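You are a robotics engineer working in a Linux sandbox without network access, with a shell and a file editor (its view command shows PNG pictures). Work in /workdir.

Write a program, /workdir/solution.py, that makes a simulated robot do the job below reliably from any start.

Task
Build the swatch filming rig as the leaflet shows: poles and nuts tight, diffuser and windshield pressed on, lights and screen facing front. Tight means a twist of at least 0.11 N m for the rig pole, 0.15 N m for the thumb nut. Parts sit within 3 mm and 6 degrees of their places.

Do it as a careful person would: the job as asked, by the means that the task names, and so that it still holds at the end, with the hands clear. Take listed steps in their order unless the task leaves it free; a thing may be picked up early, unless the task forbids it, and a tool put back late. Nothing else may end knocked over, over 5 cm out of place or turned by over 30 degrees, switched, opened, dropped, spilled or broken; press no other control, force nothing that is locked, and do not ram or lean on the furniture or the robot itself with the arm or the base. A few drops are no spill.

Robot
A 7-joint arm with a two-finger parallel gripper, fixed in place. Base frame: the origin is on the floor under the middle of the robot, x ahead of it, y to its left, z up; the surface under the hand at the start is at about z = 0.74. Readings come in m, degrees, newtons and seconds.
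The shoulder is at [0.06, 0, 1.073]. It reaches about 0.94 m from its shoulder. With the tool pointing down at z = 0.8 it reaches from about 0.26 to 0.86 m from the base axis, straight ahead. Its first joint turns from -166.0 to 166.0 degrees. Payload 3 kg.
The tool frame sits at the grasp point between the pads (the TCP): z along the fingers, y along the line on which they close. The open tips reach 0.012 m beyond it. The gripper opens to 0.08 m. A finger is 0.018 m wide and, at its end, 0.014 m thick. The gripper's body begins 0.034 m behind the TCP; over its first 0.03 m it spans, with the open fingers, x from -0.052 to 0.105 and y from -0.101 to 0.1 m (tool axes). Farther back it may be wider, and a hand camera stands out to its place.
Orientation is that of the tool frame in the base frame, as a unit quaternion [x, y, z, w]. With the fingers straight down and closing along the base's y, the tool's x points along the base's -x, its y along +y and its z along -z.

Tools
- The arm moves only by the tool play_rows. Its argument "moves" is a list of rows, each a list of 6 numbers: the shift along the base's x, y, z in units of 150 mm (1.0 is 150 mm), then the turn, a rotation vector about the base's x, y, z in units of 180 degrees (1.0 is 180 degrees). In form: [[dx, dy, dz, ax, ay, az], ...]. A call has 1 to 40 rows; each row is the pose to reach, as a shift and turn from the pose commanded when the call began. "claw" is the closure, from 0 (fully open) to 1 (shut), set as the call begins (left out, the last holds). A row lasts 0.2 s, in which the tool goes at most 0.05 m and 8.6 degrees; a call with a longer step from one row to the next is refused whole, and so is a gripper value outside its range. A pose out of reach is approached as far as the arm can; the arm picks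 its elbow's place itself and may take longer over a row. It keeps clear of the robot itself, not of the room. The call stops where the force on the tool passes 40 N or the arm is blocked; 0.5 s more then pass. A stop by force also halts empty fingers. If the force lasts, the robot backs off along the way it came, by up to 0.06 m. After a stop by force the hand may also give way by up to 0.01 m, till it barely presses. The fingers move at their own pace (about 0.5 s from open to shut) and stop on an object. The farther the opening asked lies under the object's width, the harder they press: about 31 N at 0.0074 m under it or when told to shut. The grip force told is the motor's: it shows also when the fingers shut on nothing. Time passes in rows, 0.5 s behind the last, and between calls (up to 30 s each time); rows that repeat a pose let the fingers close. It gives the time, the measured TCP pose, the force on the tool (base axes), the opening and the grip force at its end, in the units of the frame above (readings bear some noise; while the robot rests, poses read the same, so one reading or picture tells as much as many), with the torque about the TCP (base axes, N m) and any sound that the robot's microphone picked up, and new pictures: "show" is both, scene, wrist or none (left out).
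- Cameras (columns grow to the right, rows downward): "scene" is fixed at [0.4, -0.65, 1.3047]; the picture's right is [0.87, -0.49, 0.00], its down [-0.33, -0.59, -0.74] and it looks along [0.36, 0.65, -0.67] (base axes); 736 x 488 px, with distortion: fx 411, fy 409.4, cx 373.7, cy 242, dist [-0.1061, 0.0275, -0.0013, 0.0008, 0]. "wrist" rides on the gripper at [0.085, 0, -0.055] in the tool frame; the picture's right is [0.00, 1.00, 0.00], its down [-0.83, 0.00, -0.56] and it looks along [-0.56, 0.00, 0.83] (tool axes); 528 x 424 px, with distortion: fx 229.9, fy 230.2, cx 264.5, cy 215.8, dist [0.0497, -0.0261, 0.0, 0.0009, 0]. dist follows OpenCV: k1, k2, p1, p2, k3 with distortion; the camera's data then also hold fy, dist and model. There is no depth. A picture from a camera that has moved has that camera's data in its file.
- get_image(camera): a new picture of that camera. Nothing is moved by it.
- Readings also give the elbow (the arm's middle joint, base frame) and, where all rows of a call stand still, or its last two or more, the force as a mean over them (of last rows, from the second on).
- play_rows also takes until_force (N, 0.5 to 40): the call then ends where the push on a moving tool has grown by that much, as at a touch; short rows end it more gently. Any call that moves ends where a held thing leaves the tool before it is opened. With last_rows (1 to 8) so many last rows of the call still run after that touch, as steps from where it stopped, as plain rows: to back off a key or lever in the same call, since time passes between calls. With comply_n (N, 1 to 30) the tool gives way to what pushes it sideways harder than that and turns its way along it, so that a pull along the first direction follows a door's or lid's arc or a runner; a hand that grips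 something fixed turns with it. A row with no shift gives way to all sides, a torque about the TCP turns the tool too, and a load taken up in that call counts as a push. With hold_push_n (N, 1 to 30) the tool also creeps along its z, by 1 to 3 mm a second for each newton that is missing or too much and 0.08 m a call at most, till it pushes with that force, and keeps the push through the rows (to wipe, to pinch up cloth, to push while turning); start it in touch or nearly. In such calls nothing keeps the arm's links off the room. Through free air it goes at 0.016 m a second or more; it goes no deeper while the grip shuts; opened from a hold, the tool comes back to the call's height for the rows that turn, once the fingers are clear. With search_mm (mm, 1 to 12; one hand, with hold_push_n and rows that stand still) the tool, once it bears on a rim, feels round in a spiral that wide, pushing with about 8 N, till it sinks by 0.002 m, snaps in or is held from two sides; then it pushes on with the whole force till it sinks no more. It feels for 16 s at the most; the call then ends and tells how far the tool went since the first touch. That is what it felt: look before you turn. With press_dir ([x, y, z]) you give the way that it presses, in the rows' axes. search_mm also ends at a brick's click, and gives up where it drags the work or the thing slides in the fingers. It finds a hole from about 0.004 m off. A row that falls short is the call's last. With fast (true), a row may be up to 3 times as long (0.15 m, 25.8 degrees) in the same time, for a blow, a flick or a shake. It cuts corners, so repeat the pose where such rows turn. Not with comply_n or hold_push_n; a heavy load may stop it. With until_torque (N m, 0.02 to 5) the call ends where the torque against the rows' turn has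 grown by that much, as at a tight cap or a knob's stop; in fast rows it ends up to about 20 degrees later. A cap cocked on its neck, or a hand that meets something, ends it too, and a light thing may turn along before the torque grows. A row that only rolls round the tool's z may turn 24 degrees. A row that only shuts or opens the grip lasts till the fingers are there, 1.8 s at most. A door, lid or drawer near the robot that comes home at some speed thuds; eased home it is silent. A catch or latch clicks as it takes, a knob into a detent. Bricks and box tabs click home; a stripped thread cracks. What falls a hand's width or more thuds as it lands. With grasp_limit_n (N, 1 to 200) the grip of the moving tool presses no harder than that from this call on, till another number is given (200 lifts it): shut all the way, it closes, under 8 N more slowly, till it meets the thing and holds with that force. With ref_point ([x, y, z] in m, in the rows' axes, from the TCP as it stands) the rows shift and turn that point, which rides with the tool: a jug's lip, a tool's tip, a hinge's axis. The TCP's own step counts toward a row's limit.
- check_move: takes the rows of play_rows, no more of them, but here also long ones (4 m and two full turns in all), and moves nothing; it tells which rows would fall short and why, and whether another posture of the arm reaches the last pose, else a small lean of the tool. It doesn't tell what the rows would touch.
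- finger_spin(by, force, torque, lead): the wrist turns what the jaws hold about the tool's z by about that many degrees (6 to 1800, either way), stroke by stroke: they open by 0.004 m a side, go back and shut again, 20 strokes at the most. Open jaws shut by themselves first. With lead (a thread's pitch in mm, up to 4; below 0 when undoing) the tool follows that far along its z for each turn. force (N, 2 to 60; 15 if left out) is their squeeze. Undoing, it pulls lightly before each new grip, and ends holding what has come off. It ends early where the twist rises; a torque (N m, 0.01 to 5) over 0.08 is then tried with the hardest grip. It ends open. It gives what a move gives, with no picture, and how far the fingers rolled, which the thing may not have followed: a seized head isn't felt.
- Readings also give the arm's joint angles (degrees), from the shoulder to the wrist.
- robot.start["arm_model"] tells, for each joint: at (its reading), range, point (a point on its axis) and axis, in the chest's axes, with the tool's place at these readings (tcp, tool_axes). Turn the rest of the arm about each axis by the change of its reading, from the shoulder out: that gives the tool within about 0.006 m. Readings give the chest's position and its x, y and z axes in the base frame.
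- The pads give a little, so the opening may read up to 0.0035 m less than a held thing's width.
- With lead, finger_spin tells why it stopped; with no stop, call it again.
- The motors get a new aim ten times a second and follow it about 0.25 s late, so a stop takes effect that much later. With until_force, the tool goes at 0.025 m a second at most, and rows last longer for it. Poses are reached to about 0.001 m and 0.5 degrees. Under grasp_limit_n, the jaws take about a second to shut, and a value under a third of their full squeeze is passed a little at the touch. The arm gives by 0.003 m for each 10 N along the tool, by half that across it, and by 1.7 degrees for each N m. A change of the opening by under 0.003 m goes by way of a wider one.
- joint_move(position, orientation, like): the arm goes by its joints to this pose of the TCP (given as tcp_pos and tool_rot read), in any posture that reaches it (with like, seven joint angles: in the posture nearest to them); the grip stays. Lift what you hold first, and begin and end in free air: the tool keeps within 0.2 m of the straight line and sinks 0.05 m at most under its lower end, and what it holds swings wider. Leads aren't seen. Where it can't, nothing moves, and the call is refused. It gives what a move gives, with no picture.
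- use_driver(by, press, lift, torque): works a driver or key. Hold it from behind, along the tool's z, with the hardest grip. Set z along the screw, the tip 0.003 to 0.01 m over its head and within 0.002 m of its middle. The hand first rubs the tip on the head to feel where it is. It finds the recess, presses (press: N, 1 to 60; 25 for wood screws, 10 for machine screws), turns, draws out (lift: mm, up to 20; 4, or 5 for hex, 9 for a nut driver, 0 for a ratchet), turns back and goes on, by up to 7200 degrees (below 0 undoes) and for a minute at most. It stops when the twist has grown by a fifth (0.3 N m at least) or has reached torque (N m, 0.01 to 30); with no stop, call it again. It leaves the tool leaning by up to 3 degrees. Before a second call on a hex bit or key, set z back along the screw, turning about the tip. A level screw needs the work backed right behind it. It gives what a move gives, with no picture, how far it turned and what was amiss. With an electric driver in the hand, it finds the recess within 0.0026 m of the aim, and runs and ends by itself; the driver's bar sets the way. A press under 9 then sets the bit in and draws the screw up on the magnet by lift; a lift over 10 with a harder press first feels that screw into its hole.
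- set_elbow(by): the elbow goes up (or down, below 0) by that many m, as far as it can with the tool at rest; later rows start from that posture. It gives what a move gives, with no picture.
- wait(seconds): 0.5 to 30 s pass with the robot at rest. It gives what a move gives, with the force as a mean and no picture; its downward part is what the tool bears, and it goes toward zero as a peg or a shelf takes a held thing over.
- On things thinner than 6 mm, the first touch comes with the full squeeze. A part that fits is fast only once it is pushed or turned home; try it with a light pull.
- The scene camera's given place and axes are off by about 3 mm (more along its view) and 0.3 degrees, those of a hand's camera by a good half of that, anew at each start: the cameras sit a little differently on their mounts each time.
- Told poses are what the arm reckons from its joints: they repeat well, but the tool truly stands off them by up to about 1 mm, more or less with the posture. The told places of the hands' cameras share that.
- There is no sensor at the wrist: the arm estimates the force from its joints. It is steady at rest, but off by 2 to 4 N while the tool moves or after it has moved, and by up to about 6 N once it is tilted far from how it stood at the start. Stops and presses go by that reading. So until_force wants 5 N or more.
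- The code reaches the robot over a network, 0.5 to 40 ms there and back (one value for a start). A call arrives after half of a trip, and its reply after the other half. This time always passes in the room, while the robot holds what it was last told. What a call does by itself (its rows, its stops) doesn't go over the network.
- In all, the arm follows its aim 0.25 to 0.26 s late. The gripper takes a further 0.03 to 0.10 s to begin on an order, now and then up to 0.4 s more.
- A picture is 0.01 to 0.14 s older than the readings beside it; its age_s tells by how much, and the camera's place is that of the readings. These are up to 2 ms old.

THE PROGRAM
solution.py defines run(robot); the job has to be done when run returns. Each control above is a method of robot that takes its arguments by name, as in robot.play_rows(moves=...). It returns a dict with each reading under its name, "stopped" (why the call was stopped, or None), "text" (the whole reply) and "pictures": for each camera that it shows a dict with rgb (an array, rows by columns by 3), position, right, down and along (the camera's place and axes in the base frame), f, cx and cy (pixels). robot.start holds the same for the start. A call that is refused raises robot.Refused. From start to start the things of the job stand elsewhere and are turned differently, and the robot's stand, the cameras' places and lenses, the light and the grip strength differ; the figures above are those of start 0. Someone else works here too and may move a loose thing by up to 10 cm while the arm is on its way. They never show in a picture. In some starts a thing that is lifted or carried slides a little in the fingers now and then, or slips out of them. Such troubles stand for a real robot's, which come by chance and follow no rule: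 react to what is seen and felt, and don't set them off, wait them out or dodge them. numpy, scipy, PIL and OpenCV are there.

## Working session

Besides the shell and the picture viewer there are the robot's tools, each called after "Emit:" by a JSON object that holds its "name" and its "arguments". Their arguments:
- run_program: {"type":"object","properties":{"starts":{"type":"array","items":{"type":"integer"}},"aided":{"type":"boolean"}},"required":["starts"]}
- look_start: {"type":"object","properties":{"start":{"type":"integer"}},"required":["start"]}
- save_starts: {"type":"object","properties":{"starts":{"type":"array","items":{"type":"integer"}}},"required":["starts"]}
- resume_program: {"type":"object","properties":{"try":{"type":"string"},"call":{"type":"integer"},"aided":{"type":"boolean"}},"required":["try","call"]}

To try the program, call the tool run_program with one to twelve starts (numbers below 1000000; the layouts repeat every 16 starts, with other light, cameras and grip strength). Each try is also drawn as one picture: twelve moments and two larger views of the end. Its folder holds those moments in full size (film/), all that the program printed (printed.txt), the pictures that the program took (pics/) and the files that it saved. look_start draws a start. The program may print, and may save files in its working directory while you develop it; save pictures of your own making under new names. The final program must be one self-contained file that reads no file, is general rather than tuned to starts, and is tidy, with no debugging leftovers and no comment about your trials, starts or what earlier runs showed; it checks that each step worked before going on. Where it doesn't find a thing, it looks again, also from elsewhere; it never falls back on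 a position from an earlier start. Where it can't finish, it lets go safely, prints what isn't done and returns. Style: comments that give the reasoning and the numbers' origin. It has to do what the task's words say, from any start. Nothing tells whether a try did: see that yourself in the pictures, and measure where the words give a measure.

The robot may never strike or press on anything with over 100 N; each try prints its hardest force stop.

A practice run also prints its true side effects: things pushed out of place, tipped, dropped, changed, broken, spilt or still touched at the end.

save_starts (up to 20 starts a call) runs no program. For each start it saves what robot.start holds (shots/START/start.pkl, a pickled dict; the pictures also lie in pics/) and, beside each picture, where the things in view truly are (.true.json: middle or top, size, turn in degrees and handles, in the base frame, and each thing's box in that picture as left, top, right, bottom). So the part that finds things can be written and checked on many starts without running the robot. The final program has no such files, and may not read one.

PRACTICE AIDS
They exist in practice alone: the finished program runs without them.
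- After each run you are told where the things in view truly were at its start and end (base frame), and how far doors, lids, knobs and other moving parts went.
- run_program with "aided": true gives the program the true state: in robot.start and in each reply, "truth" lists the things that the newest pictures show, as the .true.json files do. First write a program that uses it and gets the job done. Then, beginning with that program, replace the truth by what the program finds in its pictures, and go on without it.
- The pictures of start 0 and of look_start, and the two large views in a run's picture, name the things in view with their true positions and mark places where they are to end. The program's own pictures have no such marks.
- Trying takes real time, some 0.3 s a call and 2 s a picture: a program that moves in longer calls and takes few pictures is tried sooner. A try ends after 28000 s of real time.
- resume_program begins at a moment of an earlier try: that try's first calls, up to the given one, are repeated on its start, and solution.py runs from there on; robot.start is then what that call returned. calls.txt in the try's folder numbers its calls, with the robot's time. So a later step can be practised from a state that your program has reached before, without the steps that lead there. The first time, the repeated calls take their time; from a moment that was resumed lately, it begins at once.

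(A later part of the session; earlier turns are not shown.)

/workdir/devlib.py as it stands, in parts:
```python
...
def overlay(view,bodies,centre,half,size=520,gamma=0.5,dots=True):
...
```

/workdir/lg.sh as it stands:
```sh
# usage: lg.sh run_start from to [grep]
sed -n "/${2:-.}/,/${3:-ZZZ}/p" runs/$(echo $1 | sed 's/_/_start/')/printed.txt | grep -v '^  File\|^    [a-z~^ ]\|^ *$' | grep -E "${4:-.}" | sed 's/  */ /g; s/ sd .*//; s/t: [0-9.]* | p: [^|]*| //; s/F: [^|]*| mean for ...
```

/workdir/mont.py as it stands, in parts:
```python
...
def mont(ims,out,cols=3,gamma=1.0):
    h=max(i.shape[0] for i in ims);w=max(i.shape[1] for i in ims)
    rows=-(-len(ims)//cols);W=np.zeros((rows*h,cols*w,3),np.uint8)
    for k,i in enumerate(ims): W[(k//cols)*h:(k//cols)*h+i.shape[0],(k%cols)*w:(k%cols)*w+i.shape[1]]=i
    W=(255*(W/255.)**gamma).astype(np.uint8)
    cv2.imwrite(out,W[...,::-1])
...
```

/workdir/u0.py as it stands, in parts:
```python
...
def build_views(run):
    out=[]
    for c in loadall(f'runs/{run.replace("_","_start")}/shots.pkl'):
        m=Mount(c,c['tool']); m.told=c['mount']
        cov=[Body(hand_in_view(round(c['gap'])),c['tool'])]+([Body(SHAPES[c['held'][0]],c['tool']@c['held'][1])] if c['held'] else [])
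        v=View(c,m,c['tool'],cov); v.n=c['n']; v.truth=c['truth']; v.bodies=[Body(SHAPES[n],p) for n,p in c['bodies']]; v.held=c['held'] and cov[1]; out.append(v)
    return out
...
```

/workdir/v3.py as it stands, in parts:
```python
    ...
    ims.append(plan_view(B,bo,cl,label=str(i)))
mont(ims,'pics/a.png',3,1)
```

```bash
cd /workdir && for s in 27 31 34 35; do echo == $s; sh lg.sh 020_$s "" "" "^STEP|Trying|^ pick|RECOVER|^ !|Trouble|Error|TRUE MOVE|^mount" 170 | uniq | head -42; done
```

```text
== 27
mount [1.28 2.26 0.38] [-0.26 0.23 0.1 ] 3010 49 19:39:27
STEP battery pack 49 107.1 19:39:30
 pick rig pole 49 cost 0.0 tilt 0 gap 34 [ 0. 0. 69.] [ 26. 19. -0. 140. 0. 21. -64.] None False
 TRUE MOVE 75 rig pole [493. 211. 789.] [601. 102. 814.] 0 tcp [601. 102. 861.]
STEP battery pack 80 236.4 19:41:13
 pick rig pole 80 cost 0.0 tilt 0 gap 34 [ 0. 0. 69.] [ 37. 16. 0. 145. 0. 19. -113.] None False
 TRUE MOVE 110 rig pole [601. 102. 814.] [646. -83. 814.] 0 tcp [646. -83. 860.]
STEP battery pack 114 361.3 19:42:46
Trying again: the hand can't get at the battery pack or its place.
RECOVER 114
STEP battery pack 139 404.4 19:43:25
Trying again: the hand can't get at the battery pack or its place.
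RECOVER 139
STEP battery pack 148 417.7 19:43:37
Trying again: the hand can't get at the battery pack or its place.
RECOVER 148
STEP battery pack 173 462.6 19:44:12
Trying again: the hand can't get at the battery pack or its place.
RECOVER 173
STEP battery pack 182 475.7 19:44:24
Trying again: the hand can't get at the battery pack or its place.
RECOVER 182
STEP battery pack 207 517.7 19:44:55
Trying again: the hand can't get at the battery pack or its place.
RECOVER 207
STEP battery pack 216 531.1 19:45:06
Trying again: the hand can't get at the battery pack or its place.
RECOVER 216
STEP battery pack 241 573.5 19:45:36
Trying again: the hand can't get at the battery pack or its place.
RECOVER 241
STEP battery pack 250 587.1 19:45:48
Trying again: the hand can't get at the battery pack or its place.
RECOVER 250
STEP battery pack 275 630.1 19:46:22
Trying again: the hand can't get at the battery pack or its place.
RECOVER 275
STEP battery pack 300 673.2 19:46:56
Trying again: the hand can't get at the battery pack or its place.
RECOVER 300
STEP battery pack 325 715.4 19:47:27
Trying again: the hand can't get at the battery pack or its place.
== 31
mount [ 1.15 -0.34 -1.26] [0. 0.09 0.01] 3412 49 19:39:19
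STEP battery pack 49 101.1 19:39:21
 pick battery pack 49 cost 0.5 tilt 0 gap 35 [ 0. 0. 32.] [ 5. 57. 0. 76. 0. 47. 21.] None False
 TRUE MOVE 79 battery pack [793. 66. 757.] [450. 350. 769.] 0 tcp [450. 350. 809.]
STEP left pole 83 148.1 19:40:04
 pick rig pole 83 cost 0.0 tilt 0 gap 34 [ 0. -0. 69.] [ 67. 31. 0. 117. 0. 31. -98.] None False
 TRUE MOVE 111 rig pole [214. 479. 789.] [488. 438. 814.] 0 tcp [488. 438. 861.]
STEP right pole 116 277.7 19:41:47
 pick rig pole 116 cost 0.0 tilt 0 gap 34 [ 0. -0. 69.] [ 72. 21. 0. 136. 0. 23. -78.] None False
 TRUE MOVE 142 rig pole [488. 438. 814.] [431. 256. 814.] 0 tcp [431. 257. 861.]
STEP cross bar 146 382.9 19:43:17
 pick cross bar 146 cost 3.7 tilt 0 gap 38 [-30. 0. 14.] [ 41. 50. 0. 93. 0. 38. -94.] None False
 TRUE MOVE 179 cross bar [548. 472. 748.] [460. 348. 847.] 0 tcp [451. 318. 878.]
STEP left nut 183 428.0 19:43:58
 pick thumb nut 183 cost 2.0 tilt 0 gap 38 [ 0. 0. 16.] [ 30. 38. 0. 115. 0. 27. 0.] None False
 TRUE MOVE 216 thumb nut [501. 227. 747.] [487. 439. 863.] 0 tcp [487. 438. 896.]
STEP right nut 221 617.2 19:46:15
 pick thumb nut 221 cost 8.7 tilt 15 gap 38 [ 0. -1. 21.] [ 25. 29. 2. 132. 36. 24. -128.] None [620. 0. 740.]
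 TRUE MOVE 250 thumb nut [487. 439. 863.] [620. 0. 747.] 0 tcp [614. 5. 784.]
STEP right nut 252 656.0 19:46:47
 pick thumb nut 252 cost 0.4 tilt 0 gap 38 [ 0. 0. 16.] [ -0. 35. 0. 123. 0. 23. -15.] None False
 TRUE MOVE 280 thumb nut [620. 0. 747.] [431. 257. 863.] 0 tcp [431. 256. 895.]
STEP fill light 284 849.6 19:49:40
 pick fill light 284 cost 0.0 tilt 0 gap 58 [-0. -6. 57.] [ 25. 41. -0. 99. 0. 39. -19.] None False
 TRUE MOVE 311 fill light [664. 289. 781.] [441. 292. 878.] 0 tcp [437. 293. 926.]
STEP microphone 315 885.3 19:50:15
 pick microphone 323 cost 0.0 tilt 0 gap 33 [ 0. 0. 37.] [ 21. 29. 0. 129. 0. 22. -125.] None False
 TRUE MOVE 351 microphone [557. 191. 774.] [477. 406. 877.] 0 tcp [478. 406. 905.]
STEP colour filter 356 943.2 19:51:12
 pick colour filter 356 cost 4.6 tilt 8 gap 50 [-0. 0. 51.] [38. 56. -0. 76. -1. 41. 5.] None False
 TRUE MOVE 385 colour filter [661. 469. 769.] [432. 294. 901.] 0 tcp [429. 296. 951.]
STEP windshield 389 987.7 19:51:52
 pick foam windshield 389 cost 0.2 tilt 15 gap 40 [-1. 0. 23.] [ 21. 53. -1. 88. -17. 28. -130.] None False
 TRUE MOVE 419 foam windshield [752. 246. 757.] [477. 406. 905.] 0 tcp [481. 399. 935.]
STEP ring light 424 1046.1 19:52:46
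 pick ring light 424 cost 4.4 tilt 15 gap 34 [ 0. -77. 20.] [ 62. 54. 0. 80. 5. 60. -166.] None False
 TRUE MOVE 453 ring light [389. 623. 749.] [457. 349. 948.] 90 tcp [425. 359. 919.]
STEP diffuser 459 1087.2 19:53:24
 pick diffuser ring 459 cost 3.0 tilt 22 gap 30 [-48. -14. 17.] [ 74. 75. 1. 50. 17. 37. -44.] None False
 TRUE MOVE 487 ring light [457. 349. 948.] [486. 341. 947.] 73 tcp [459. 296. 993.]
Trying again: the diffuser didn't snap on.
RECOVER 597
== 34
mount [ 0.85 -0.25 -5.16] [-0.16 -0.03 -0.07] 2784 49 19:39:13
STEP battery pack 49 101.9 19:39:15
 pick battery pack 49 cost 0.0 tilt 8 gap 35 [ 0. 0. 29.] [ 9. 64. -0. 62. -8. 56. -72.] None False
 TRUE MOVE 81 battery pack [816. 96. 757.] [487. 360. 769.] 0 tcp [491. 363. 805.]
STEP left pole 85 151.0 19:40:01
 pick rig pole 85 cost 0.0 tilt 0 gap 34 [-0. 0. 69.] [ 74. 38. -0. 105. -0. 37. -61.] None False
 TRUE MOVE 115 rig pole [242. 617. 789.] [417. 296. 814.] 0 tcp [417. 296. 860.]
STEP right pole 119 272.6 19:41:33
 pick rig pole 119 cost 0.0 tilt 0 gap 34 [ 0. -0. 69.] [ 60. 26. -0. 128. 0. 27. 0.] None False
 TRUE MOVE 145 rig pole [417. 296. 814.] [543. 439. 814.] 0 tcp [543. 439. 861.]
STEP cross bar 150 382.3 19:43:08
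 pick cross bar 150 cost 1.6 tilt 22 gap 38 [-1. 0. 17.] [37. 70. 2. 55. 26. 52. 89.] None False
 TRUE MOVE 181 cross bar [650. 531. 748.] [481. 368. 847.] 0 tcp [488. 376. 880.]
STEP left nut 185 425.9 19:43:53
 pick thumb nut 185 cost 0.4 tilt 0 gap 38 [ 0. 0. 16.] [ 25. 30. -0. 132. -0. 17. -110.] None False
 TRUE MOVE 213 thumb nut [524. 215. 747.] [417. 296. 863.] 0 tcp [418. 296. 896.]
STEP right nut 217 604.8 19:46:17
 pick thumb nut 217 cost 0.4 tilt 0 gap 38 [ 0. -0. 16.] [ 26. 36. 0. 120. 0. 24. 41.] None False
 TRUE MOVE 225 thumb nut [417. 296. 863.] [560. 174. 747.] 0 tcp [578. 250. 782.]
Trying again: the thumb nut is no longer where it was.
RECOVER 225
STEP right nut 234 628.2 19:46:37
 pick thumb nut 234 cost 0.4 tilt 0 gap 38 [ 0. 0. 16.] [ 19. 32. 0. 129. 0. 19. 19.] None False
 TRUE MOVE 263 thumb nut [560. 174. 747.] [541. 440. 863.] 0 tcp [542. 440. 899.]
STEP fill light 267 809.6 19:49:18
 pick fill light 267 cost 0.0 tilt 0 gap 58 [ 0. -6. 57.] [ 25. 47. -0. 90. -0. 44. -19.] None False
 TRUE MOVE 295 fill light [695. 301. 781.] [519. 413. 878.] 0 tcp [523. 409. 925.]
STEP microphone 299 846.5 19:49:52
 pick microphone 316 cost 0.1 tilt 0 gap 33 [ 0. 0. 37.] [ 54. 28. 0. 131. 0. 21. 87.] None False
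 TRUE MOVE 347 microphone [367. 424. 774.] [440. 323. 877.] 0 tcp [440. 323. 906.]
STEP colour filter 351 923.4 19:50:59
 pick colour filter 351 cost 2.5 tilt 23 gap 15 [ 1. -0. 53.] [ 31. 72. -1. 47. -21. 46. 58.] None False
 TRUE MOVE 382 colour filter [800. 399. 769.] [526. 406. 901.] 0 tcp [520. 399. 952.]
STEP windshield 387 971.8 19:51:40
 pick foam windshield 387 cost 0.0 tilt 0 gap 40 [-0. 0. 23.] [ 20. 40. -0. 109. -0. 30. -25.] None False
 TRUE MOVE 416 foam windshield [643. 211. 757.] [440. 323. 905.] 0 tcp [441. 323. 935.]
STEP ring light 420 1019.3 19:52:30
 pick ring light 420 cost 3.6 tilt 15 gap 34 [ 0. -77. 22.] [ 58. 68. 0. 54. 4. 73. -165.] None False
 TRUE MOVE 451 ring light [456. 649. 749.] [481. 367. 948.] 90 tcp [507. 344. 920.]
STEP diffuser 457 1062.8 19:53:08
 pick diffuser ring 457 cost 3.4 tilt 22 gap 30 [ 24. -44. 17.] [ 68. 75. -1. 49. -19. 40. 51.] None False
 TRUE MOVE 486 ring light [481. 367. 948.] [459. 385. 947.] 74 tcp [439. 338. 982.]
== 35
mount [ 2.24 0.65 -2.95] [-0.19 0.13 0.11] 2204 49 19:39:28
 pick rig foot 49 cost 2.6 tilt 0 gap 80 [ 0. 79. 19.] [ -7. 18. -0. 160. -0. 2. 74.] [ 7.82 -49.38 0. ] False
STEP battery pack 74 165.4 19:40:31
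 pick battery pack 74 cost 0.2 tilt 8 gap 35 [-0. 0. 29.] [-50. 61. 0. 68. 6. 57. 41.] None False
 TRUE MOVE 104 battery pack [ 546. -552. 757.] [ 423. -104. 769.] 0 tcp [ 427. -104. 806.]
STEP left pole 108 207.5 19:41:09
 pick rig pole 108 cost 0.1 tilt 0 gap 34 [ 0. 0. 69.] [ 27. 21. -0. 136. 0. 23. -78.] None False
 TRUE MOVE 139 rig pole [493. 175. 789.] [516. -79. 814.] 0 tcp [517. -79. 859.]
STEP left pole 143 346.8 19:43:16
Trying again: the hand can't get at the left pole or its place.
RECOVER 143
STEP left pole 168 394.0 19:44:01
Trying again: the hand can't get at the left pole or its place.
RECOVER 168
STEP left pole 177 414.2 19:44:23
Trying again: the hand can't get at the left pole or its place.
RECOVER 177
STEP left pole 186 434.9 19:44:43
Trying again: the hand can't get at the left pole or its place.
RECOVER 186
STEP left pole 195 455.7 19:45:03
Trying again: the hand can't get at the left pole or its place.
RECOVER 195
STEP left pole 204 475.0 19:45:21
Trying again: the hand can't get at the left pole or its place.
RECOVER 204
STEP left pole 213 493.3 19:45:38
Trying again: the hand can't get at the left pole or its place.
RECOVER 213
STEP left pole 222 513.2 19:45:57
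Trying again: the hand can't get at the left pole or its place.
RECOVER 222
STEP left pole 231 533.2 19:46:18
Trying again: the hand can't get at the left pole or its place.
RECOVER 231
STEP left pole 240 552.9 19:46:39
Trying again: the hand can't get at the left pole or its place.
RECOVER 240
STEP left pole 249 574.0 19:47:00
Trying again: the hand can't get at the left pole or its place.
RECOVER 249
STEP left pole 258 594.1 19:47:19
```

```bash
cd /workdir; sh lg.sh 020_31 "^STEP ring light" "^RECOVER 597" "." 170 | grep -v "confirm\| look" | head -60; echo; sh lg.sh 020_34 "^STEP diffuser 457" "" "." 170 | grep -v "confirm\| look" | head -60
```

```text
STEP ring light 424 1046.1 19:52:46
 pick ring light 424 cost 4.4 tilt 15 gap 34 [ 0. -77. 20.] [ 62. 54. 0. 80. 5. 60. -166.] None False
 fit RING_LIGHT 1 1 [-0.31 0.25 -0.24 -0. -0. -0.26]
 fit RING_LIGHT 1 2 [ 0.04 -0.21 -0.53 -0. -0. 0.3 ]
 fit RING_LIGHT 1 3 [ 0.2 0.11 -0.35 -0. -0. -0.12]
 fit RING_LIGHT 1 4 [-0.23 -0.22 -0.14 -0. -0. -0.03]
 slid ring light [-0.03 0.09 0.03] [-0.01 0.07 0.02]
 fit FOOT 11 5 [-0.12 0.26 -0.03 -0. -0. -0.03]
 fit BAR 1 5 [-0.12 -0.04 0.01 0. -0. 0.31]
 down 447 [-0.13 -0.25 0.46] [-0.03 -0.1 -0.22] F: [-0.4, 0.2, 1.5] | gap: 0.0216 | row 15: FORCE r
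 down true-goal [ 0.38 -2.24 0.43] -107.0 90 ('foot', ([ 0.8 , 0.2 , -0.47]), -107.0, 0)
 down 449 [-0.23 -0.35 0.46] [-0.03 -0.1 -0.22] F: [-0.2, 0.0, 1.8] | gap: 0.0216 | row 5: FORCE
 down true-goal [ 0.38 -2.24 0.43] -107.0 90 ('foot', ([ 0.8 , 0.2 , -0.47]), -107.0, 0)
 TRUE MOVE 453 ring light [389. 623. 749.] [457. 349. 948.] 90 tcp [425. 359. 919.]
 fit FOOT 12 3 [-0.06 -0.06 0.32 0. -0. -0.08]
 left true-goal [ 0.39 -2.24 0.43] -107.0 90 ('foot', ([ 0.76, 0.24, -0.82]), -107.0, 0)
 left rate [0.38]
 fit RING_LIGHT 1 3 [ 0.08 -0.29 0.45 0.08 -0.32 -0.26]
STEP diffuser 459 1087.2 19:53:24
 pick diffuser ring 459 cost 3.0 tilt 22 gap 30 [-48. -14. 17.] [ 74. 75. 1. 50. 17. 37. -44.] None False
 fit DIFFUSER 1 1 [-0.85 -1.88 0.03 -0. 0. 0. ]
 fit DIFFUSER 1 2 [ 0.15 0.13 0.13 -0. 0. -0. ]
 fit DIFFUSER 1 3 [ 0.08 0.03 0.17 0. 0. -0. ]
 fit DIFFUSER 1 4 [ 0. -0.07 0.14 0. 0. 0. ]
 slid diffuser ring [-0.56 0.57 0.12] [-0.5 0.51 0.15]
 fit FOOT 12 5 [ 0.08 0.22 0.2 0. -0. -0.13]
 fit RING_LIGHT 1 5 [ 0.06 -0.13 0.01 -0. -0. -0.1 ]
 down 486 [ 38.33 -11.9 -2.86] [ 4.82 15.48 -0. ] mF: [-2.29, 0.89, -0.06] | gap: 0.0174
 TRUE MOVE 487 ring light [457. 349. 948.] [486. 341. 947.] 73 tcp [459. 296. 993.]
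 down true-goal [ 0.14 39.65 -4.33] 143.0 73 ('foot', ([ 1.05, 0.24, -0.7 ]), -107.0, 0)
 down 495 [ 38.75 -12.99 -3.27] [ 4.5 15.28 0.22] mF: [-0.64, 0.34, -0.9] | gap: 0.0174
 down true-goal [ 2.05 40.25 -4.33] 143.0 73 ('foot', ([ 1.05, 0.24, -0.7 ]), -107.0, 0)
 down 504 [ 39.79 -10.61 -3.02] [ 4.89 15.73 0.15] mF: [-0.8, 1.54, -1.13] | gap: 0.0174
 down true-goal [-1.12 40.31 -4.33] 142.0 73 ('foot', ([ 1.05, 0.24, -0.7 ]), -107.0, 0)
 down 513 [ 39.4 -13.45 -1.96] [ 4.9 15.57 -0.11] mF: [-0.32, 0.95, -1.0] | gap: 0.0174
 down true-goal [ 1.74 41.21 -3.33] 142.0 73 ('foot', ([ 1.05, 0.24, -0.7 ]), -107.0, 0)
 down 522 [ 39.2 -10.5 -3.52] [ 4.93 15.31 -0.2 ] mF: [-1.14, 0.57, 0.22] | gap: 0.0174
 down true-goal [-1.12 40.31 -4.33] 141.0 73 ('foot', ([ 1.05, 0.24, -0.7 ]), -107.0, 0)
 down 531 [ 39.37 -10.06 -2.44] [ 4.74 15.34 0.09] mF: [-0.58, 0.18, -0.12] | gap: 0.0174
 down true-goal [-1.12 40.31 -3.33] 142.0 73 ('foot', ([ 1.05, 0.24, -0.7 ]), -107.0, 0)
 down 540 [ 38. -12.78 -3.93] [ 4.91 15.21 0.22] mF: [0.51, 0.64, 0.43] | gap: 0.0174
 down true-goal [ 2.35 39.3 -5.33] 141.0 73 ('foot', ([ 1.05, 0.24, -0.7 ]), -107.0, 0)
 down 549 [ 38.9 -12.79 -2.42] [ 4.64 15.35 0.02] mF: [-0.93, 0.51, -0.05] | gap: 0.0174
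 down true-goal [ 2.05 40.25 -3.33] 142.0 73 ('foot', ([ 1.05, 0.24, -0.7 ]), -107.0, 0)
 down 558 [ 38.74 -11.11 -4.54] [ 4.82 15.43 -0.02] mF: [-0.21, -0.17, 0.02] | gap: 0.0174
 down true-goal [ 0.14 39.65 -6.33] 141.0 73 ('foot', ([ 1.05, 0.24, -0.7 ]), -107.0, 0)
 down 567 [ 39.35 -11.09 -2.33] [ 5.07 15.39 0.01] mF: [-0.29, 0.23, 0.93] | gap: 0.0174
 down true-goal [-0.16 40.61 -3.33] 140.0 73 ('foot', ([ 1.05, 0.24, -0.7 ]), -107.0, 0)
 down 576 [ 37.92 -12.38 -4.23] [ 5.11 15.65 0.01] mF: [-0.16, 1.62, -0.78] | gap: 0.0174
 down true-goal [ 1.39 39. -5.33] 140.0 73 ('foot', ([ 1.05, 0.24, -0.7 ]), -107.0, 0)
 down 585 [ 39.03 -12.38 -1.49] [ 5.09 15.54 0.02] mF: [-0.21, 0.26, 0.31] | gap: 0.0174
 down true-goal [ 0.79 40.91 -2.33] 140.0 73 ('foot', ([ 1.05, 0.24, -0.7 ]), -107.0, 0)
 down 594 [ 37.91 -11.62 -4.51] [ 4.94 15.15 -0.04] mF: [1.12, 0.81, -0.59] | gap: 0.0174
 down true-goal [ 0.44 38.7 -5.33] 140.0 73 ('foot', ([ 1.05, 0.24, -0.7 ]), -107.0, 0)
Trying again: the diffuser didn't snap on.
RECOVER 597

STEP diffuser 457 1062.8 19:53:08
 pick diffuser ring 457 cost 3.4 tilt 22 gap 30 [ 24. -44. 17.] [ 68. 75. -1. 49. -19. 40. 51.] None False
 fit DIFFUSER 1 1 [-0.4 -0.96 0.32 -0. -0. 0. ]
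 fit DIFFUSER 1 2 [-0.28 0.16 0.22 -0. -0. 0. ]
 fit DIFFUSER 1 3 [-0.15 -0.05 0.25 -0. -0. -0. ]
 fit DIFFUSER 1 4 [-0.05 -0.1 0.14 -0. -0. 0. ]
 slid diffuser ring [-0.58 0.23 -0.07] [-0.37 0.17 0.12]
 fit FOOT 12 5 [-0.06 -0.43 0.18 -0. 0. 0.02]
 fit RING_LIGHT 1 5 [-0.03 0.16 -0.01 0. 0. 0.05]
 down 485 [-30.58 25.53 -0.91] [ -9.95 -12.59 0.06] mF: [0.21, -3.09, 8.42] | gap: 0.0176
 TRUE MOVE 486 ring light [481. 367. 948.] [459. 385. 947.] 74 tcp [439. 338. 982.]
 down true-goal [-1.16 39.43 -0.19] -142.0 74 ('foot', ([-0.06, 0.71, -0.68]), 49.0, 0)
 down 494 [-29.82 26.35 -0.7 ] [-10.05 -12.56 0.11] mF: [0.74, -2.4, 8.65] | gap: 0.0176
 down true-goal [ 0.25 39.32 -0.19] -142.0 74 ('foot', ([-0.06, 0.71, -0.68]), 49.0, 0)
 down 503 [-32.3 24.05 -1. ] [-10.08 -12.66 0.08] mF: [-0.17, -4.03, 8.2] | gap: 0.0176
 down true-goal [-3.33 38.89 -0.19] -142.0 74 ('foot', ([-0.06, 0.71, -0.68]), 49.0, 0)
 down 512 [-30.8 26.22 -0.54] [-10.07 -12.48 -0. ] mF: [1.11, -3.07, 5.72] | gap: 0.0176
 down true-goal [-0.4 40.08 0.81] -142.0 74 ('foot', ([-0.06, 0.71, -0.68]), 49.0, 0)
 down 521 [-31.35 24.26 -2.76] [-10.27 -12.21 -0.22] mF: [1.04, -3.98, 2.84] | gap: 0.0175
 down true-goal [-1.92 38.78 -2.19] -143.0 74 ('foot', ([-0.06, 0.71, -0.68]), 49.0, 0)
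 down 530 [-32.78 24.68 -1.51] [-10.67 -12.61 0.02] mF: [0.31, -2.63, 1.36] | gap: 0.0175
 down true-goal [-3.22 40.3 -1.19] -143.0 74 ('foot', ([-0.06, 0.71, -0.68]), 49.0, 0)
 down 539 [-30.65 26.95 -3.61] [-10.57 -12.63 -0.04] mF: [-0.17, -1.21, 2.85] | gap: 0.0175
 down true-goal [-0.4 40.08 -3.19] -143.0 74 ('foot', ([-0.06, 0.71, -0.68]), 49.0, 0)
 down 548 [-31.13 27.07 -1.05] [-10.81 -12.55 -0.02] mF: [-0.33, -2.76, 2.01] | gap: 0.0175
 down true-goal [-0.4 40.08 -0.19] -143.0 73 ('foot', ([-0.06, 0.71, -0.68]), 49.0, 0)
 down 557 [-31.08 24.45 -3.55] [-10.58 -12.19 -0.02] mF: [-0.12, -1.77, 1.63] | gap: 0.0175
 down true-goal [-1.92 38.78 -3.19] -143.0 74 ('foot', ([-0.06, 0.71, -0.68]), 49.0, 0)
 down 566 [-32.15 25.45 -0.81] [-10.57 -12.63 -0.04] mF: [-0.54, -1.94, 1.57] | gap: 0.0175
 down true-goal [-1.81 40.19 -0.19] -144.0 73 ('foot', ([-0.06, 0.71, -0.68]), 49.0, 0)
 down 575 [-30.55 26.25 -3.51] [-10.65 -12.87 -0.08] mF: [-0.75, -1.25, 2.39] | gap: 0.0175
 down true-goal [-0.51 38.67 -3.19] -144.0 73 ('foot', ([-0.06, 0.71, -0.68]), 49.0, 0)
 down 584 [-31.65 26.35 -1.02] [-10.49 -12.39 0. ] mF: [-0.96, -2.29, 1.46] | gap: 0.0175
 down true-goal [-1.16 39.43 -0.19] -144.0 73 ('foot', ([-0.06, 0.71, -0.68]), 49.0, 0)
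 down 593 [-30.71 25.28 -3.84] [-10.34 -12.63 0.12] mF: [-0.86, -1.86, 1.04] | gap: 0.0175
 down true-goal [-1.27 38.02 -3.19] -144.0 73 ('foot', ([-0.06, 0.71, -0.68]), 49.0, 0)
Trying again: the diffuser didn't snap on.
RECOVER 596
 slid diffuser ring [-0.64 0.45 0.19] [-0.35 0.24 0.18]
 set 603 [0.12 0.14 0.63] [-0.2 -0.06 0.1 ] F: [-0.3, -0.1, 2.0] | gap: 0.0175 | row 9: FORCE
 set true-goal [0.76 0.62 9.5 ] -6.0 2 ('foot', ([-0.06, 0.71, -0.68]), 49.0, 0)
 TRUE MOVE 606 diffuser ring [381. 805. 745.] [320. 501. 745.] 0 tcp [363. 528. 780.]
 TRUE MOVE 608 ring light [459. 385. 947.] [452. 381. 949.] 72 tcp [363. 528. 830.]
 ! 612 joint_move F: [-0.5, -1.8, 2.3] | gap: 0.0795 | heard: thud
 TRUE MOVE 613 ring light [452. 381. 949.] [347. 499. 760.] 0 tcp [ 478. 296. 1060.]
 TRUE MOVE 613 diffuser ring [320. 501. 745.] [326. 553. 745.] 0 tcp [ 478. 296. 1060.]
 FIND diffuser ring 4 0.31 (([1280., 101., 746.]), 0, array([0., 0., 1.]), 1)
 FIND diffuser ring 8 0.31 (([1280., 101., 746.]), 0, array([0., 0., 1.]), 1)
 FIND diffuser ring 12 0.30 (([659., 724., 746.]), 0, array([-0., -0., 1.]), 1)
 FIND diffuser ring 16 0.47 (([763., 625., 746.]), 0, array([-0., -0., 1.]), 1)
STEP diffuser 647 1504.3 19:59:51
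Trying again: the hand can't get at the diffuser or its place.
RECOVER 647
STEP diffuser 656 1518.7 20:00:02
Trying again: the hand can't get at the diffuser or its place.
RECOVER 656
STEP diffuser 665 1532.2 20:00:13
Trying again: the hand can't get at the diffuser or its place.
RECOVER 665
STEP diffuser 674 1545.5 20:00:24
```

View /workdir/runs/020_start31/film.png

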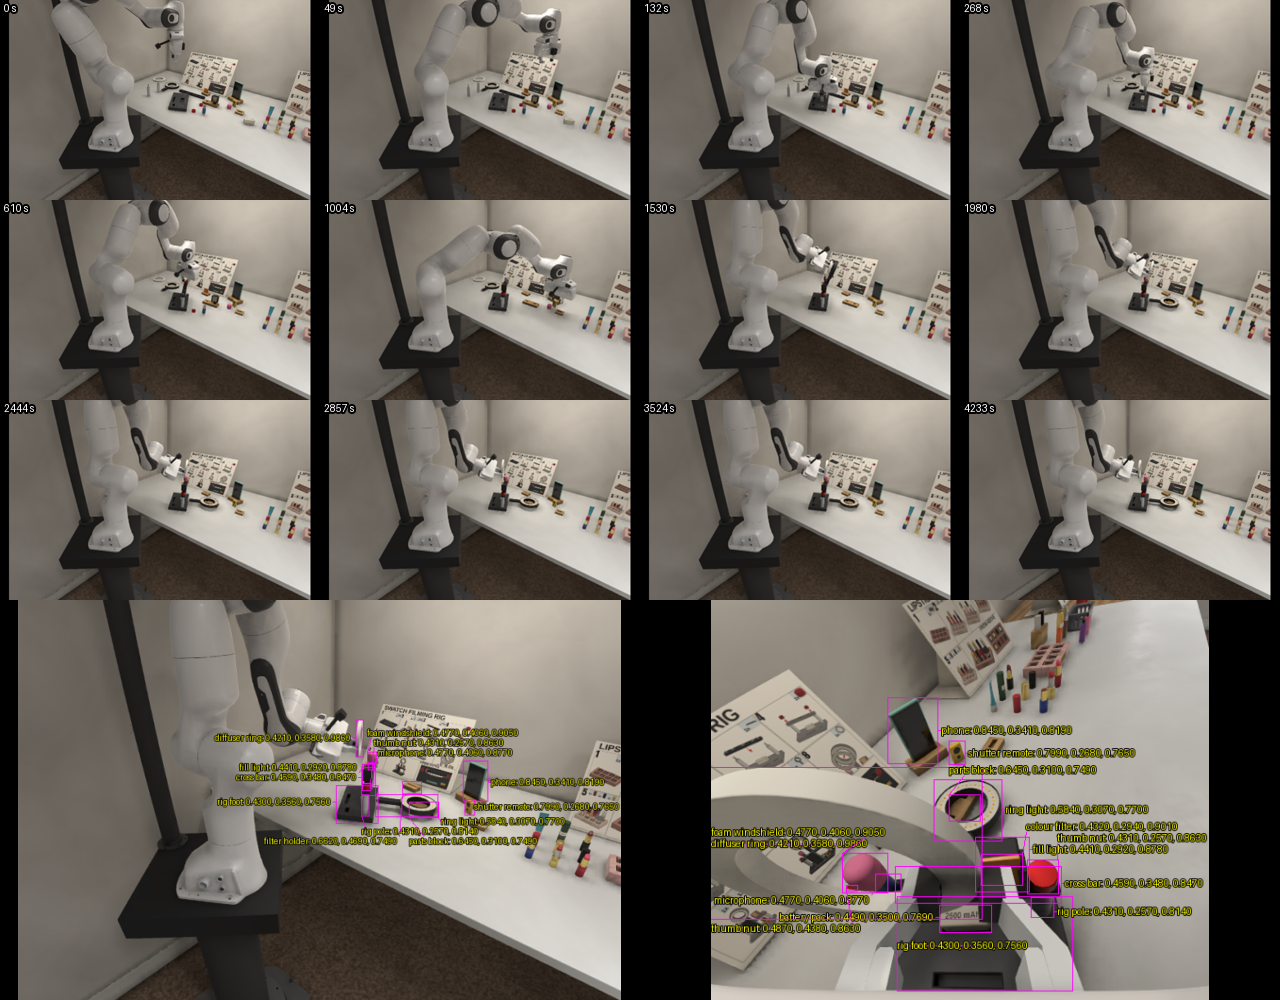

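```bash
cd /workdir && for r in 016_start13 017_start13 018_start1; do echo == $r; grep -v '^ *$' runs/$r/printed.txt | sed 's/  */ /g' | cut -c1-150 | head -34; done; ls pics | head -50
```

```text
== 016_start13
STEP diffuser 398 956.6 17:03:22
 pick diffuser ring 398 cost 3.9 tilt 15 w 18 [-24.33 -43.69 16.9 ] [ -3. 17. 0. 158. 11. 21. -176.] False 17:03:24
 travel 2 legs [410.03 7.88 810.65] [ 1.2 5.3 0. 164.3 -0.8 10.4 -13.2]
 fit ['DIFFUSER'] 1 [-0.12 0.07 0.68 -0. 0. 0. ] sd [0.3 0.31 0.27 0. 0. 0. ]
 travel 1 legs [388.18 -15.87 831.23] [ -11.5 1. 7.9 159.1 5.4 34.6 -171.3]
 fit ['DIFFUSER'] 2 [ 0.45 -0.14 0.35 -0. 0. 0. ] sd [0.23 0.22 0.21 0. 0. 0. ]
 fit ['DIFFUSER'] 3 [ 0.19 -0.11 0.09 -0. -0. 0. ] sd [0.18 0.18 0.17 0. 0. 0. ]
 fit ['DIFFUSER'] 4 [-0.03 -0.03 0.05 -0. -0. 0. ] sd [0.16 0.16 0.15 0. 0. 0. ]
 look 412 held true-est (tool axes) [-0.6 0. 0.48] tilt 0 est 0 gap 17.2
 fit ['DIFFUSER'] 1 [-0.03 0.09 -0.16 0.03 0.06 -0.01] sd [0.38 0.22 0.37 0.14 0.16 0.2 ]
 travel 2 legs [ 515.74 -152.2 1003.94] [ 3.3 17.5 0.4 119.4 -56.5 99.4 -51.4]
 look 418 held true-est (tool axes) [-0.55 1.77 1.08] tilt 90 est 90 gap 17.2
h 4 [-0.03 -1.33 0.13] 90 [ 2.22 -3.76 -0.37] 90 [-0.48 0.16 -0.86] 0 [ 0.74 -1.08 1.08] False
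 look 420 held true-est (tool axes) [-0.51 0.8 1.44] tilt 90 est 90 gap 17.2
h 1 [ 0.88 -0.92 0.13] 90 [ 0.57 -0.11 -0.37] 90 [-0.48 0.16 -0.86] 0 [ 1.7 -1.56 0.76] False
 look 422 held true-est (tool axes) [-0.74 1.65 1.49] tilt 89 est 89 gap 17.2
h -2 [1.88 1.72 0.13] 88 [ 2.08 3.86 -0.37] 89 [-0.48 0.16 -0.86] 0 [ 1.94 -1.13 1.14] False
 look 424 held true-est (tool axes) [-0.11 1.18 0.73] tilt 88 est 88 gap 17.2
h -5 [2.38 3.05 0.13] 88 [1.26 5.68 0.63] 88 [-0.48 0.16 -0.86] 0 [ 2.53 -1.87 0.46] False
 look 426 held true-est (tool axes) [-0.41 1.59 1.08] tilt 87 est 87 gap 17.2
h -8 [2.47 5.28 0.13] 86 [1.85 9.24 0.63] 87 [-0.48 0.16 -0.86] 0 [ 2.09 -2. 1.31] False
 look 428 held true-est (tool axes) [-0.45 1.43 1.15] tilt 87 est 87 gap 17.2
h -10 [1.65 7.1 0.13] 85 [ 1.02 11.06 0.63] 87 [-0.48 0.16 -0.86] 0 [ 2.78 -2.76 1.61] False
 look 430 held true-est (tool axes) [-0.74 1.22 1.07] tilt 87 est 87 gap 17.2
h -12 [1.74 9.34 0.13] 84 [ 1.11 13.3 0.63] 87 [-0.48 0.16 -0.86] 0 [ 2.1 -2.65 1.35] False
 look 432 held true-est (tool axes) [-0.24 1.08 0.89] tilt 87 est 87 gap 17.2
h -14 [ 2.74 11.98 0.13] 82 [ 1.2 15.53 0.63] 87 [-0.48 0.16 -0.86] 0 [ 1.99 -2.91 1.74] False
 look 434 held true-est (tool axes) [-0.63 1.34 0.94] tilt 87 est 87 gap 17.2
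h -16 [ 2.83 14.22 0.13] 81 [ 1.71 16.85 0.63] 87 [-0.48 0.16 -0.86] 0 [ 1.95 -3.22 1.05] False
 look 436 held true-est (tool axes) [-0.91 1.51 0.56] tilt 87 est 87 gap 17.2
h -18 [ 2.42 15.13 0.13] 80 [ 1.29 17.76 0.63] 87 [-0.48 0.16 -0.86] 0 [ 2.51 -3.87 -0.02] False
 look 438 held true-est (tool axes) [-0.98 1.41 0.73] tilt 87 est 87 gap 17.2
h -20 [ 2.51 17.36 0.13] 79 [ 1.38 20. 0.63] 87 [-0.48 0.16 -0.86] 0 [ 3.19 -3.98 0.08] False
 look 440 held true-est (tool axes) [-0.67 0.84 1.39] tilt 87 est 87 gap 17.2
== 017_start13
STEP diffuser 398 956.6 17:05:36
 pick diffuser ring 398 cost 3.9 tilt 15 w 18 [-24.33 -43.69 16.9 ] [ -3. 17. 0. 158. 11. 21. -176.] False 17:05:38
 travel 2 legs [410.03 7.88 810.65] [ 1.5 5.2 0. 164.3 0.7 10.4 -14.3]
 fit ['DIFFUSER'] 1 [ 0.01 -0.02 0.77 -0. 0. -0. ] sd [0.3 0.31 0.27 0. 0. 0. ]
 travel 1 legs [388.31 -15.96 831.31] [ -11. 1.1 7.4 159.2 5.8 34.3 -171.8]
 fit ['DIFFUSER'] 2 [ 0.21 -0.16 0.32 -0. 0. 0. ] sd [0.22 0.22 0.21 0. 0. 0. ]
 fit ['DIFFUSER'] 3 [ 0.08 -0.08 0.09 -0. 0. 0. ] sd [0.18 0.18 0.17 0. 0. 0. ]
 fit ['DIFFUSER'] 4 [ 0. -0.01 0.06 -0. -0. 0. ] sd [0.16 0.15 0.15 0. 0. 0. ]
 look 412 held true-est (tool axes) [-2.19 0.59 0.8 ] tilt 0 est 0 gap 17.2
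 fit ['DIFFUSER'] 1 [ 0.41 0.23 -1.12 -0.08 0.38 0.03] sd [0.43 0.23 0.39 0.15 0.18 0.2 ]
hh [[ 0.84 -0.48 -0.26 3.87]
 [ -0.5 -0.87 -0. -50. ]
 [ -0.22 0.13 -0.97 16.94]
 [ 0. 0. 0. 1. ]]
 travel 2 legs [ 517.13 -152.24 1003.89] [ 3.6 17.9 0.2 119. -56.6 99.7 -51.5]
 look 418 held true-est (tool axes) [-0.78 2.18 1.17] tilt 90 est 90 gap 17.2
h 4 [-0.03 -1.33 0.13] 90 [ 0.87 -3.26 -0.36] 90 [-0.48 0.16 -0.86] 0 [ 1.03 -2.14 0.59] False
 look 420 held true-est (tool axes) [-0.81 1.9 0.98] tilt 90 est 90 gap 17.2
h 1 [ 0.88 -0.92 0.13] 90 [ 0.96 -1.02 -0.36] 90 [-0.48 0.16 -0.86] 0 [ 1.35 -2.38 1.19] False
 look 422 held true-est (tool axes) [-1.03 1.59 1.01] tilt 89 est 89 gap 17.2
h -2 [0.97 1.31 0.13] 89 [ 0.23 3.04 -0.36] 89 [-0.48 0.16 -0.86] 0 [ 2.42 -1.92 2.08] False
 look 424 held true-est (tool axes) [-1.58 0.78 1.22] tilt 88 est 88 gap 17.2
h -5 [1.06 3.55 0.13] 87 [-0.1 6.18 -0.36] 88 [-0.48 0.16 -0.86] 0 [ 3.21 -2.17 0.66] False
 look 426 held true-est (tool axes) [-1.16 1.93 1.15] tilt 86 est 86 gap 17.2
h -10 [0.74 6.69 0.13] 86 [ 1. 11.06 0.64] 86 [-0.48 0.16 -0.86] 0 [ 2.63 -2.27 1.83] False
 look 428 held true-est (tool axes) [-1.12 1.21 1.02] tilt 84 est 84 gap 17.2
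h -15 [ 1.33 10.25 0.13] 83 [-0.15 16.03 0.64] 84 [-0.48 0.16 -0.86] 0 [ 2.02 -2.51 2.31] False
 look 430 held true-est (tool axes) [-0.96 1.46 1.23] tilt 82 est 82 gap 17.2
h -20 [ 1.92 13.81 0.13] 81 [ 0.53 21.82 0.64] 82 [-0.48 0.16 -0.86] 0 [ 2.8 -2.83 2.35] False
 look 432 held true-est (tool axes) [-0.83 2.03 0.72] tilt 80 est 80 gap 17.2
h -25 [ 1.6 16.95 0.13] 79 [ 1.13 25.38 0.64] 80 [-0.48 0.16 -0.86] 0 [ 2.48 -2.46 2.59] False
 ! 433 play_rows t: 1000.6 | p: [0.4852, -0.2234, 1.0078] | F: [-3.8, 3.0, 4.4] | mean force: [-3.76, 3.03, 4.25] | gap: 0.0172 | heard: snap
 look 434 held true-est (tool axes) [-1.26 1.11 0.92] tilt 78 est 78 gap 17.2
h -30 [ 0.78 18.78 0.13] 78 [-0.02 30.35 0.64] 78 [-0.48 0.16 -0.86] 0 [ 4.67 -1.22 4.25] True
== 018_start1
[-51.2 76. 17.3 45.6 20.8 37.4 112.1] [ 719.7 -558.5 807.7]
 to [-57.96 40.7 19.42 80.01 24.51 37.73 114.46] [ 673.9 -519.73 1007.7 ] dev 17 sink 0
 ok [-56.6 40.3 17.5 80. 26.3 38.1 113.5]
 to [ -0.83 8.59 2.3 120.27 -44.44 60.73 -63.17] [ 618.73 -81.51 1007.7 ] dev 85 sink 24
 it found no way there; nothing moved
 to [-28.72 24.44 9.9 100.14 -9.07 49.41 25.16] [ 696.47 -238.01 984. ] dev 28 sink 0
 ok [-28.9 24.6 10.2 99.9 -9.4 49.7 25.4]
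 to [ -0.83 8.59 2.3 120.27 -44.44 60.73 -63.17] [ 618.73 -81.51 1007.7 ] dev 16 sink 0
 ok [ -1.4 8.7 2.9 120.1 -44.1 60.9 -63.2]
 to [ 0.48 26.31 -1.03 120.58 -54.42 47.49 -47.79] [618.73 -81.51 842.61] dev 8 sink 0
 ok [ -0.6 26.3 0.2 120.6 -55.2 47.9 -47.1]
a.png
b.png
lf0.png
lf1.png
lf2.png
sc0.png
sc1.png
sc2.png
sc3.png
wr0.png
wr1.png
```

View /workdir/pics/lf1.png

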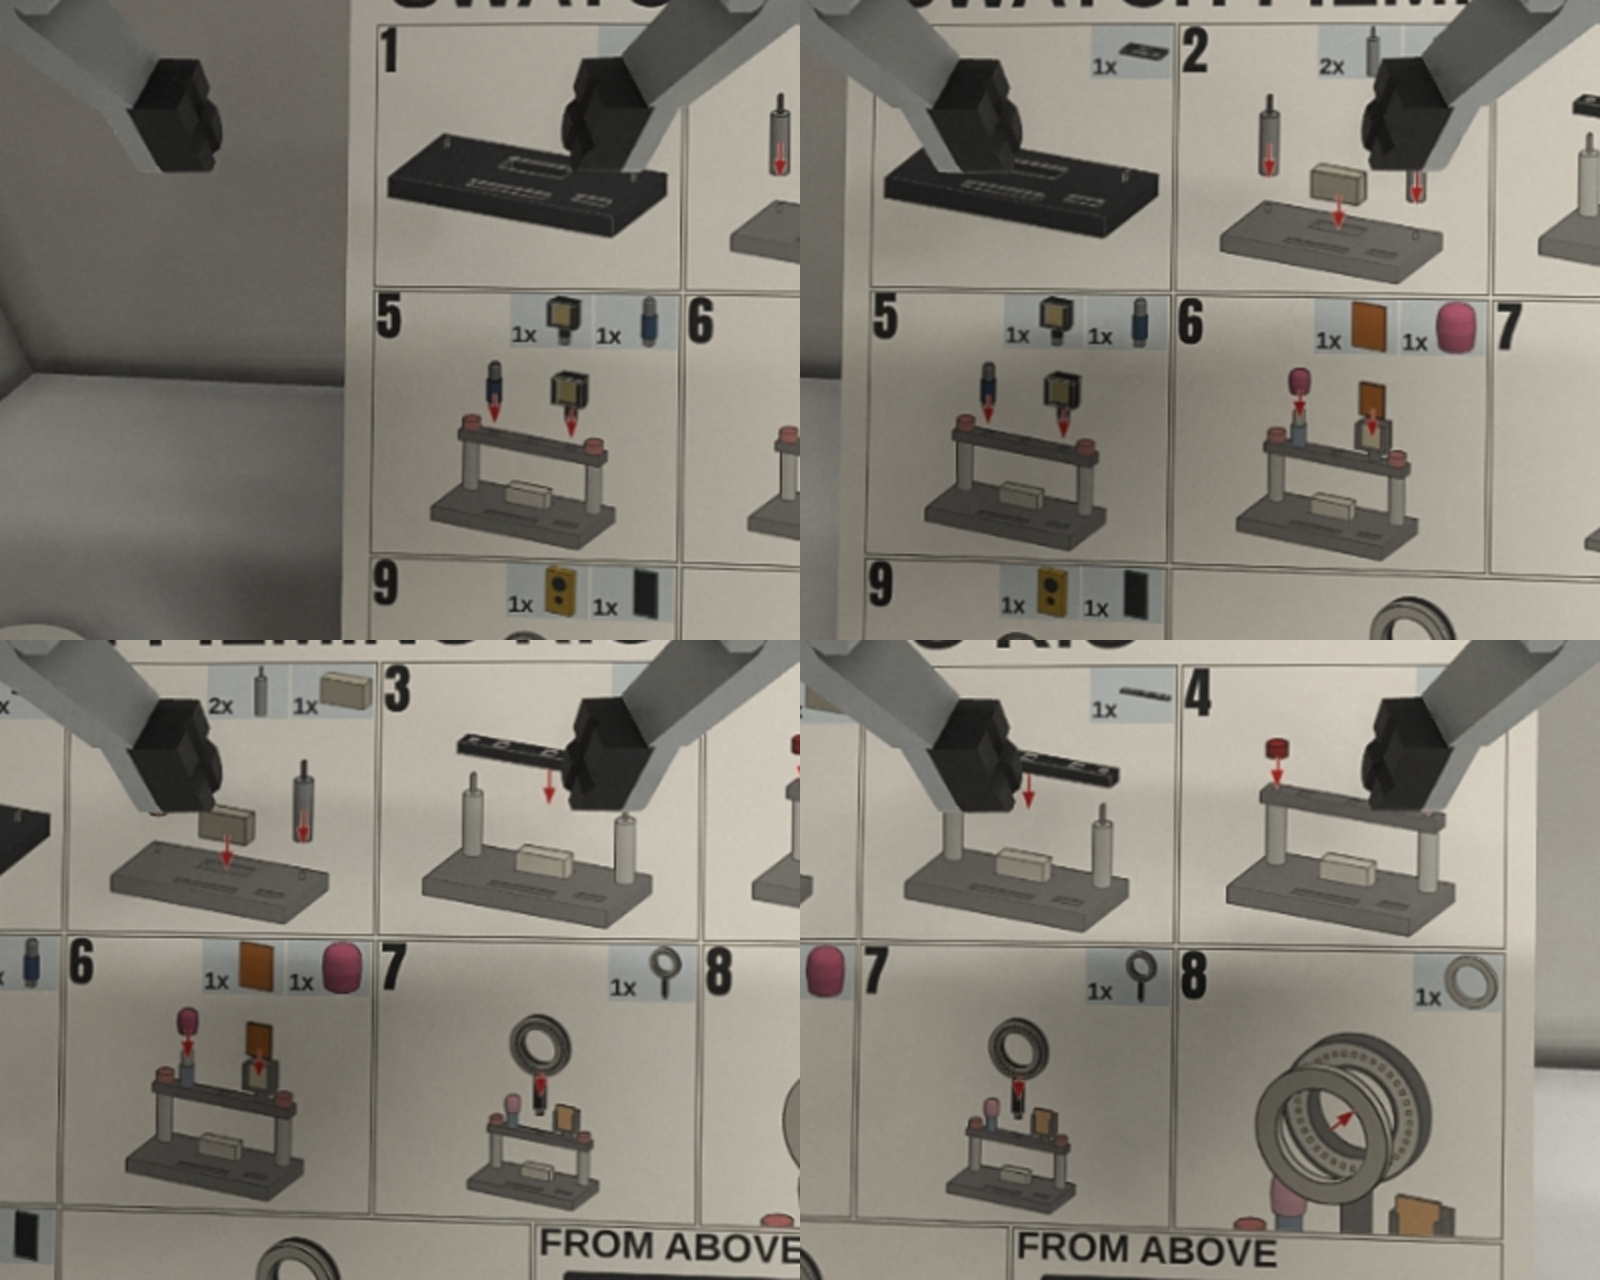

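```bash
cd /workdir && python3 - <<'E'
from u0 import *
V=build_views('020_34')
print([v.n for v in V if 420<v.n<615])
v=[v for v in V if v.n>=457][0]
for t in v.truth:
    if t['name'] in('ring light','diffuser ring'): print(t)
ims=[]
for n in (459,463,465,467,473,475,486,604,606):
    v=min(V,key=lambda v:abs(v.n-n)); t=[t for t in v.truth if t['name']=='diffuser ring'][0]
    im=overlay(v,[],1000*np.array(t['centre']),75,440,0.8); cv2.putText(im,str(v.n),(4,16),0,.6,(0,255,0)); ims.append(im)
mont(ims,'pics/a.png',3,1)
E
```

```text
[421, 424, 427, 429, 431, 434, 440, 442, 446, 448, 451, 453, 457, 458, 461, 464, 466, 468, 471, 476, 478, 486, 495, 504, 513, 522, 531, 540, 549, 558, 567, 576, 585, 594, 600, 602, 606, 608, 613]
{'name': 'ring light', 'centre': [0.481, 0.367, 0.948], 'size': [0.124, 0.209, 0.019], 'yaw': 50.0, 'tilt': 90, 'foot_top_z': [0.843, 1.052]}
{'name': 'diffuser ring', 'centre': [0.381, 0.805, 0.745], 'size': [0.118, 0.118, 0.011], 'yaw': -110.0, 'tilt': 0, 'foot_top_z': [0.74, 0.751]}
```

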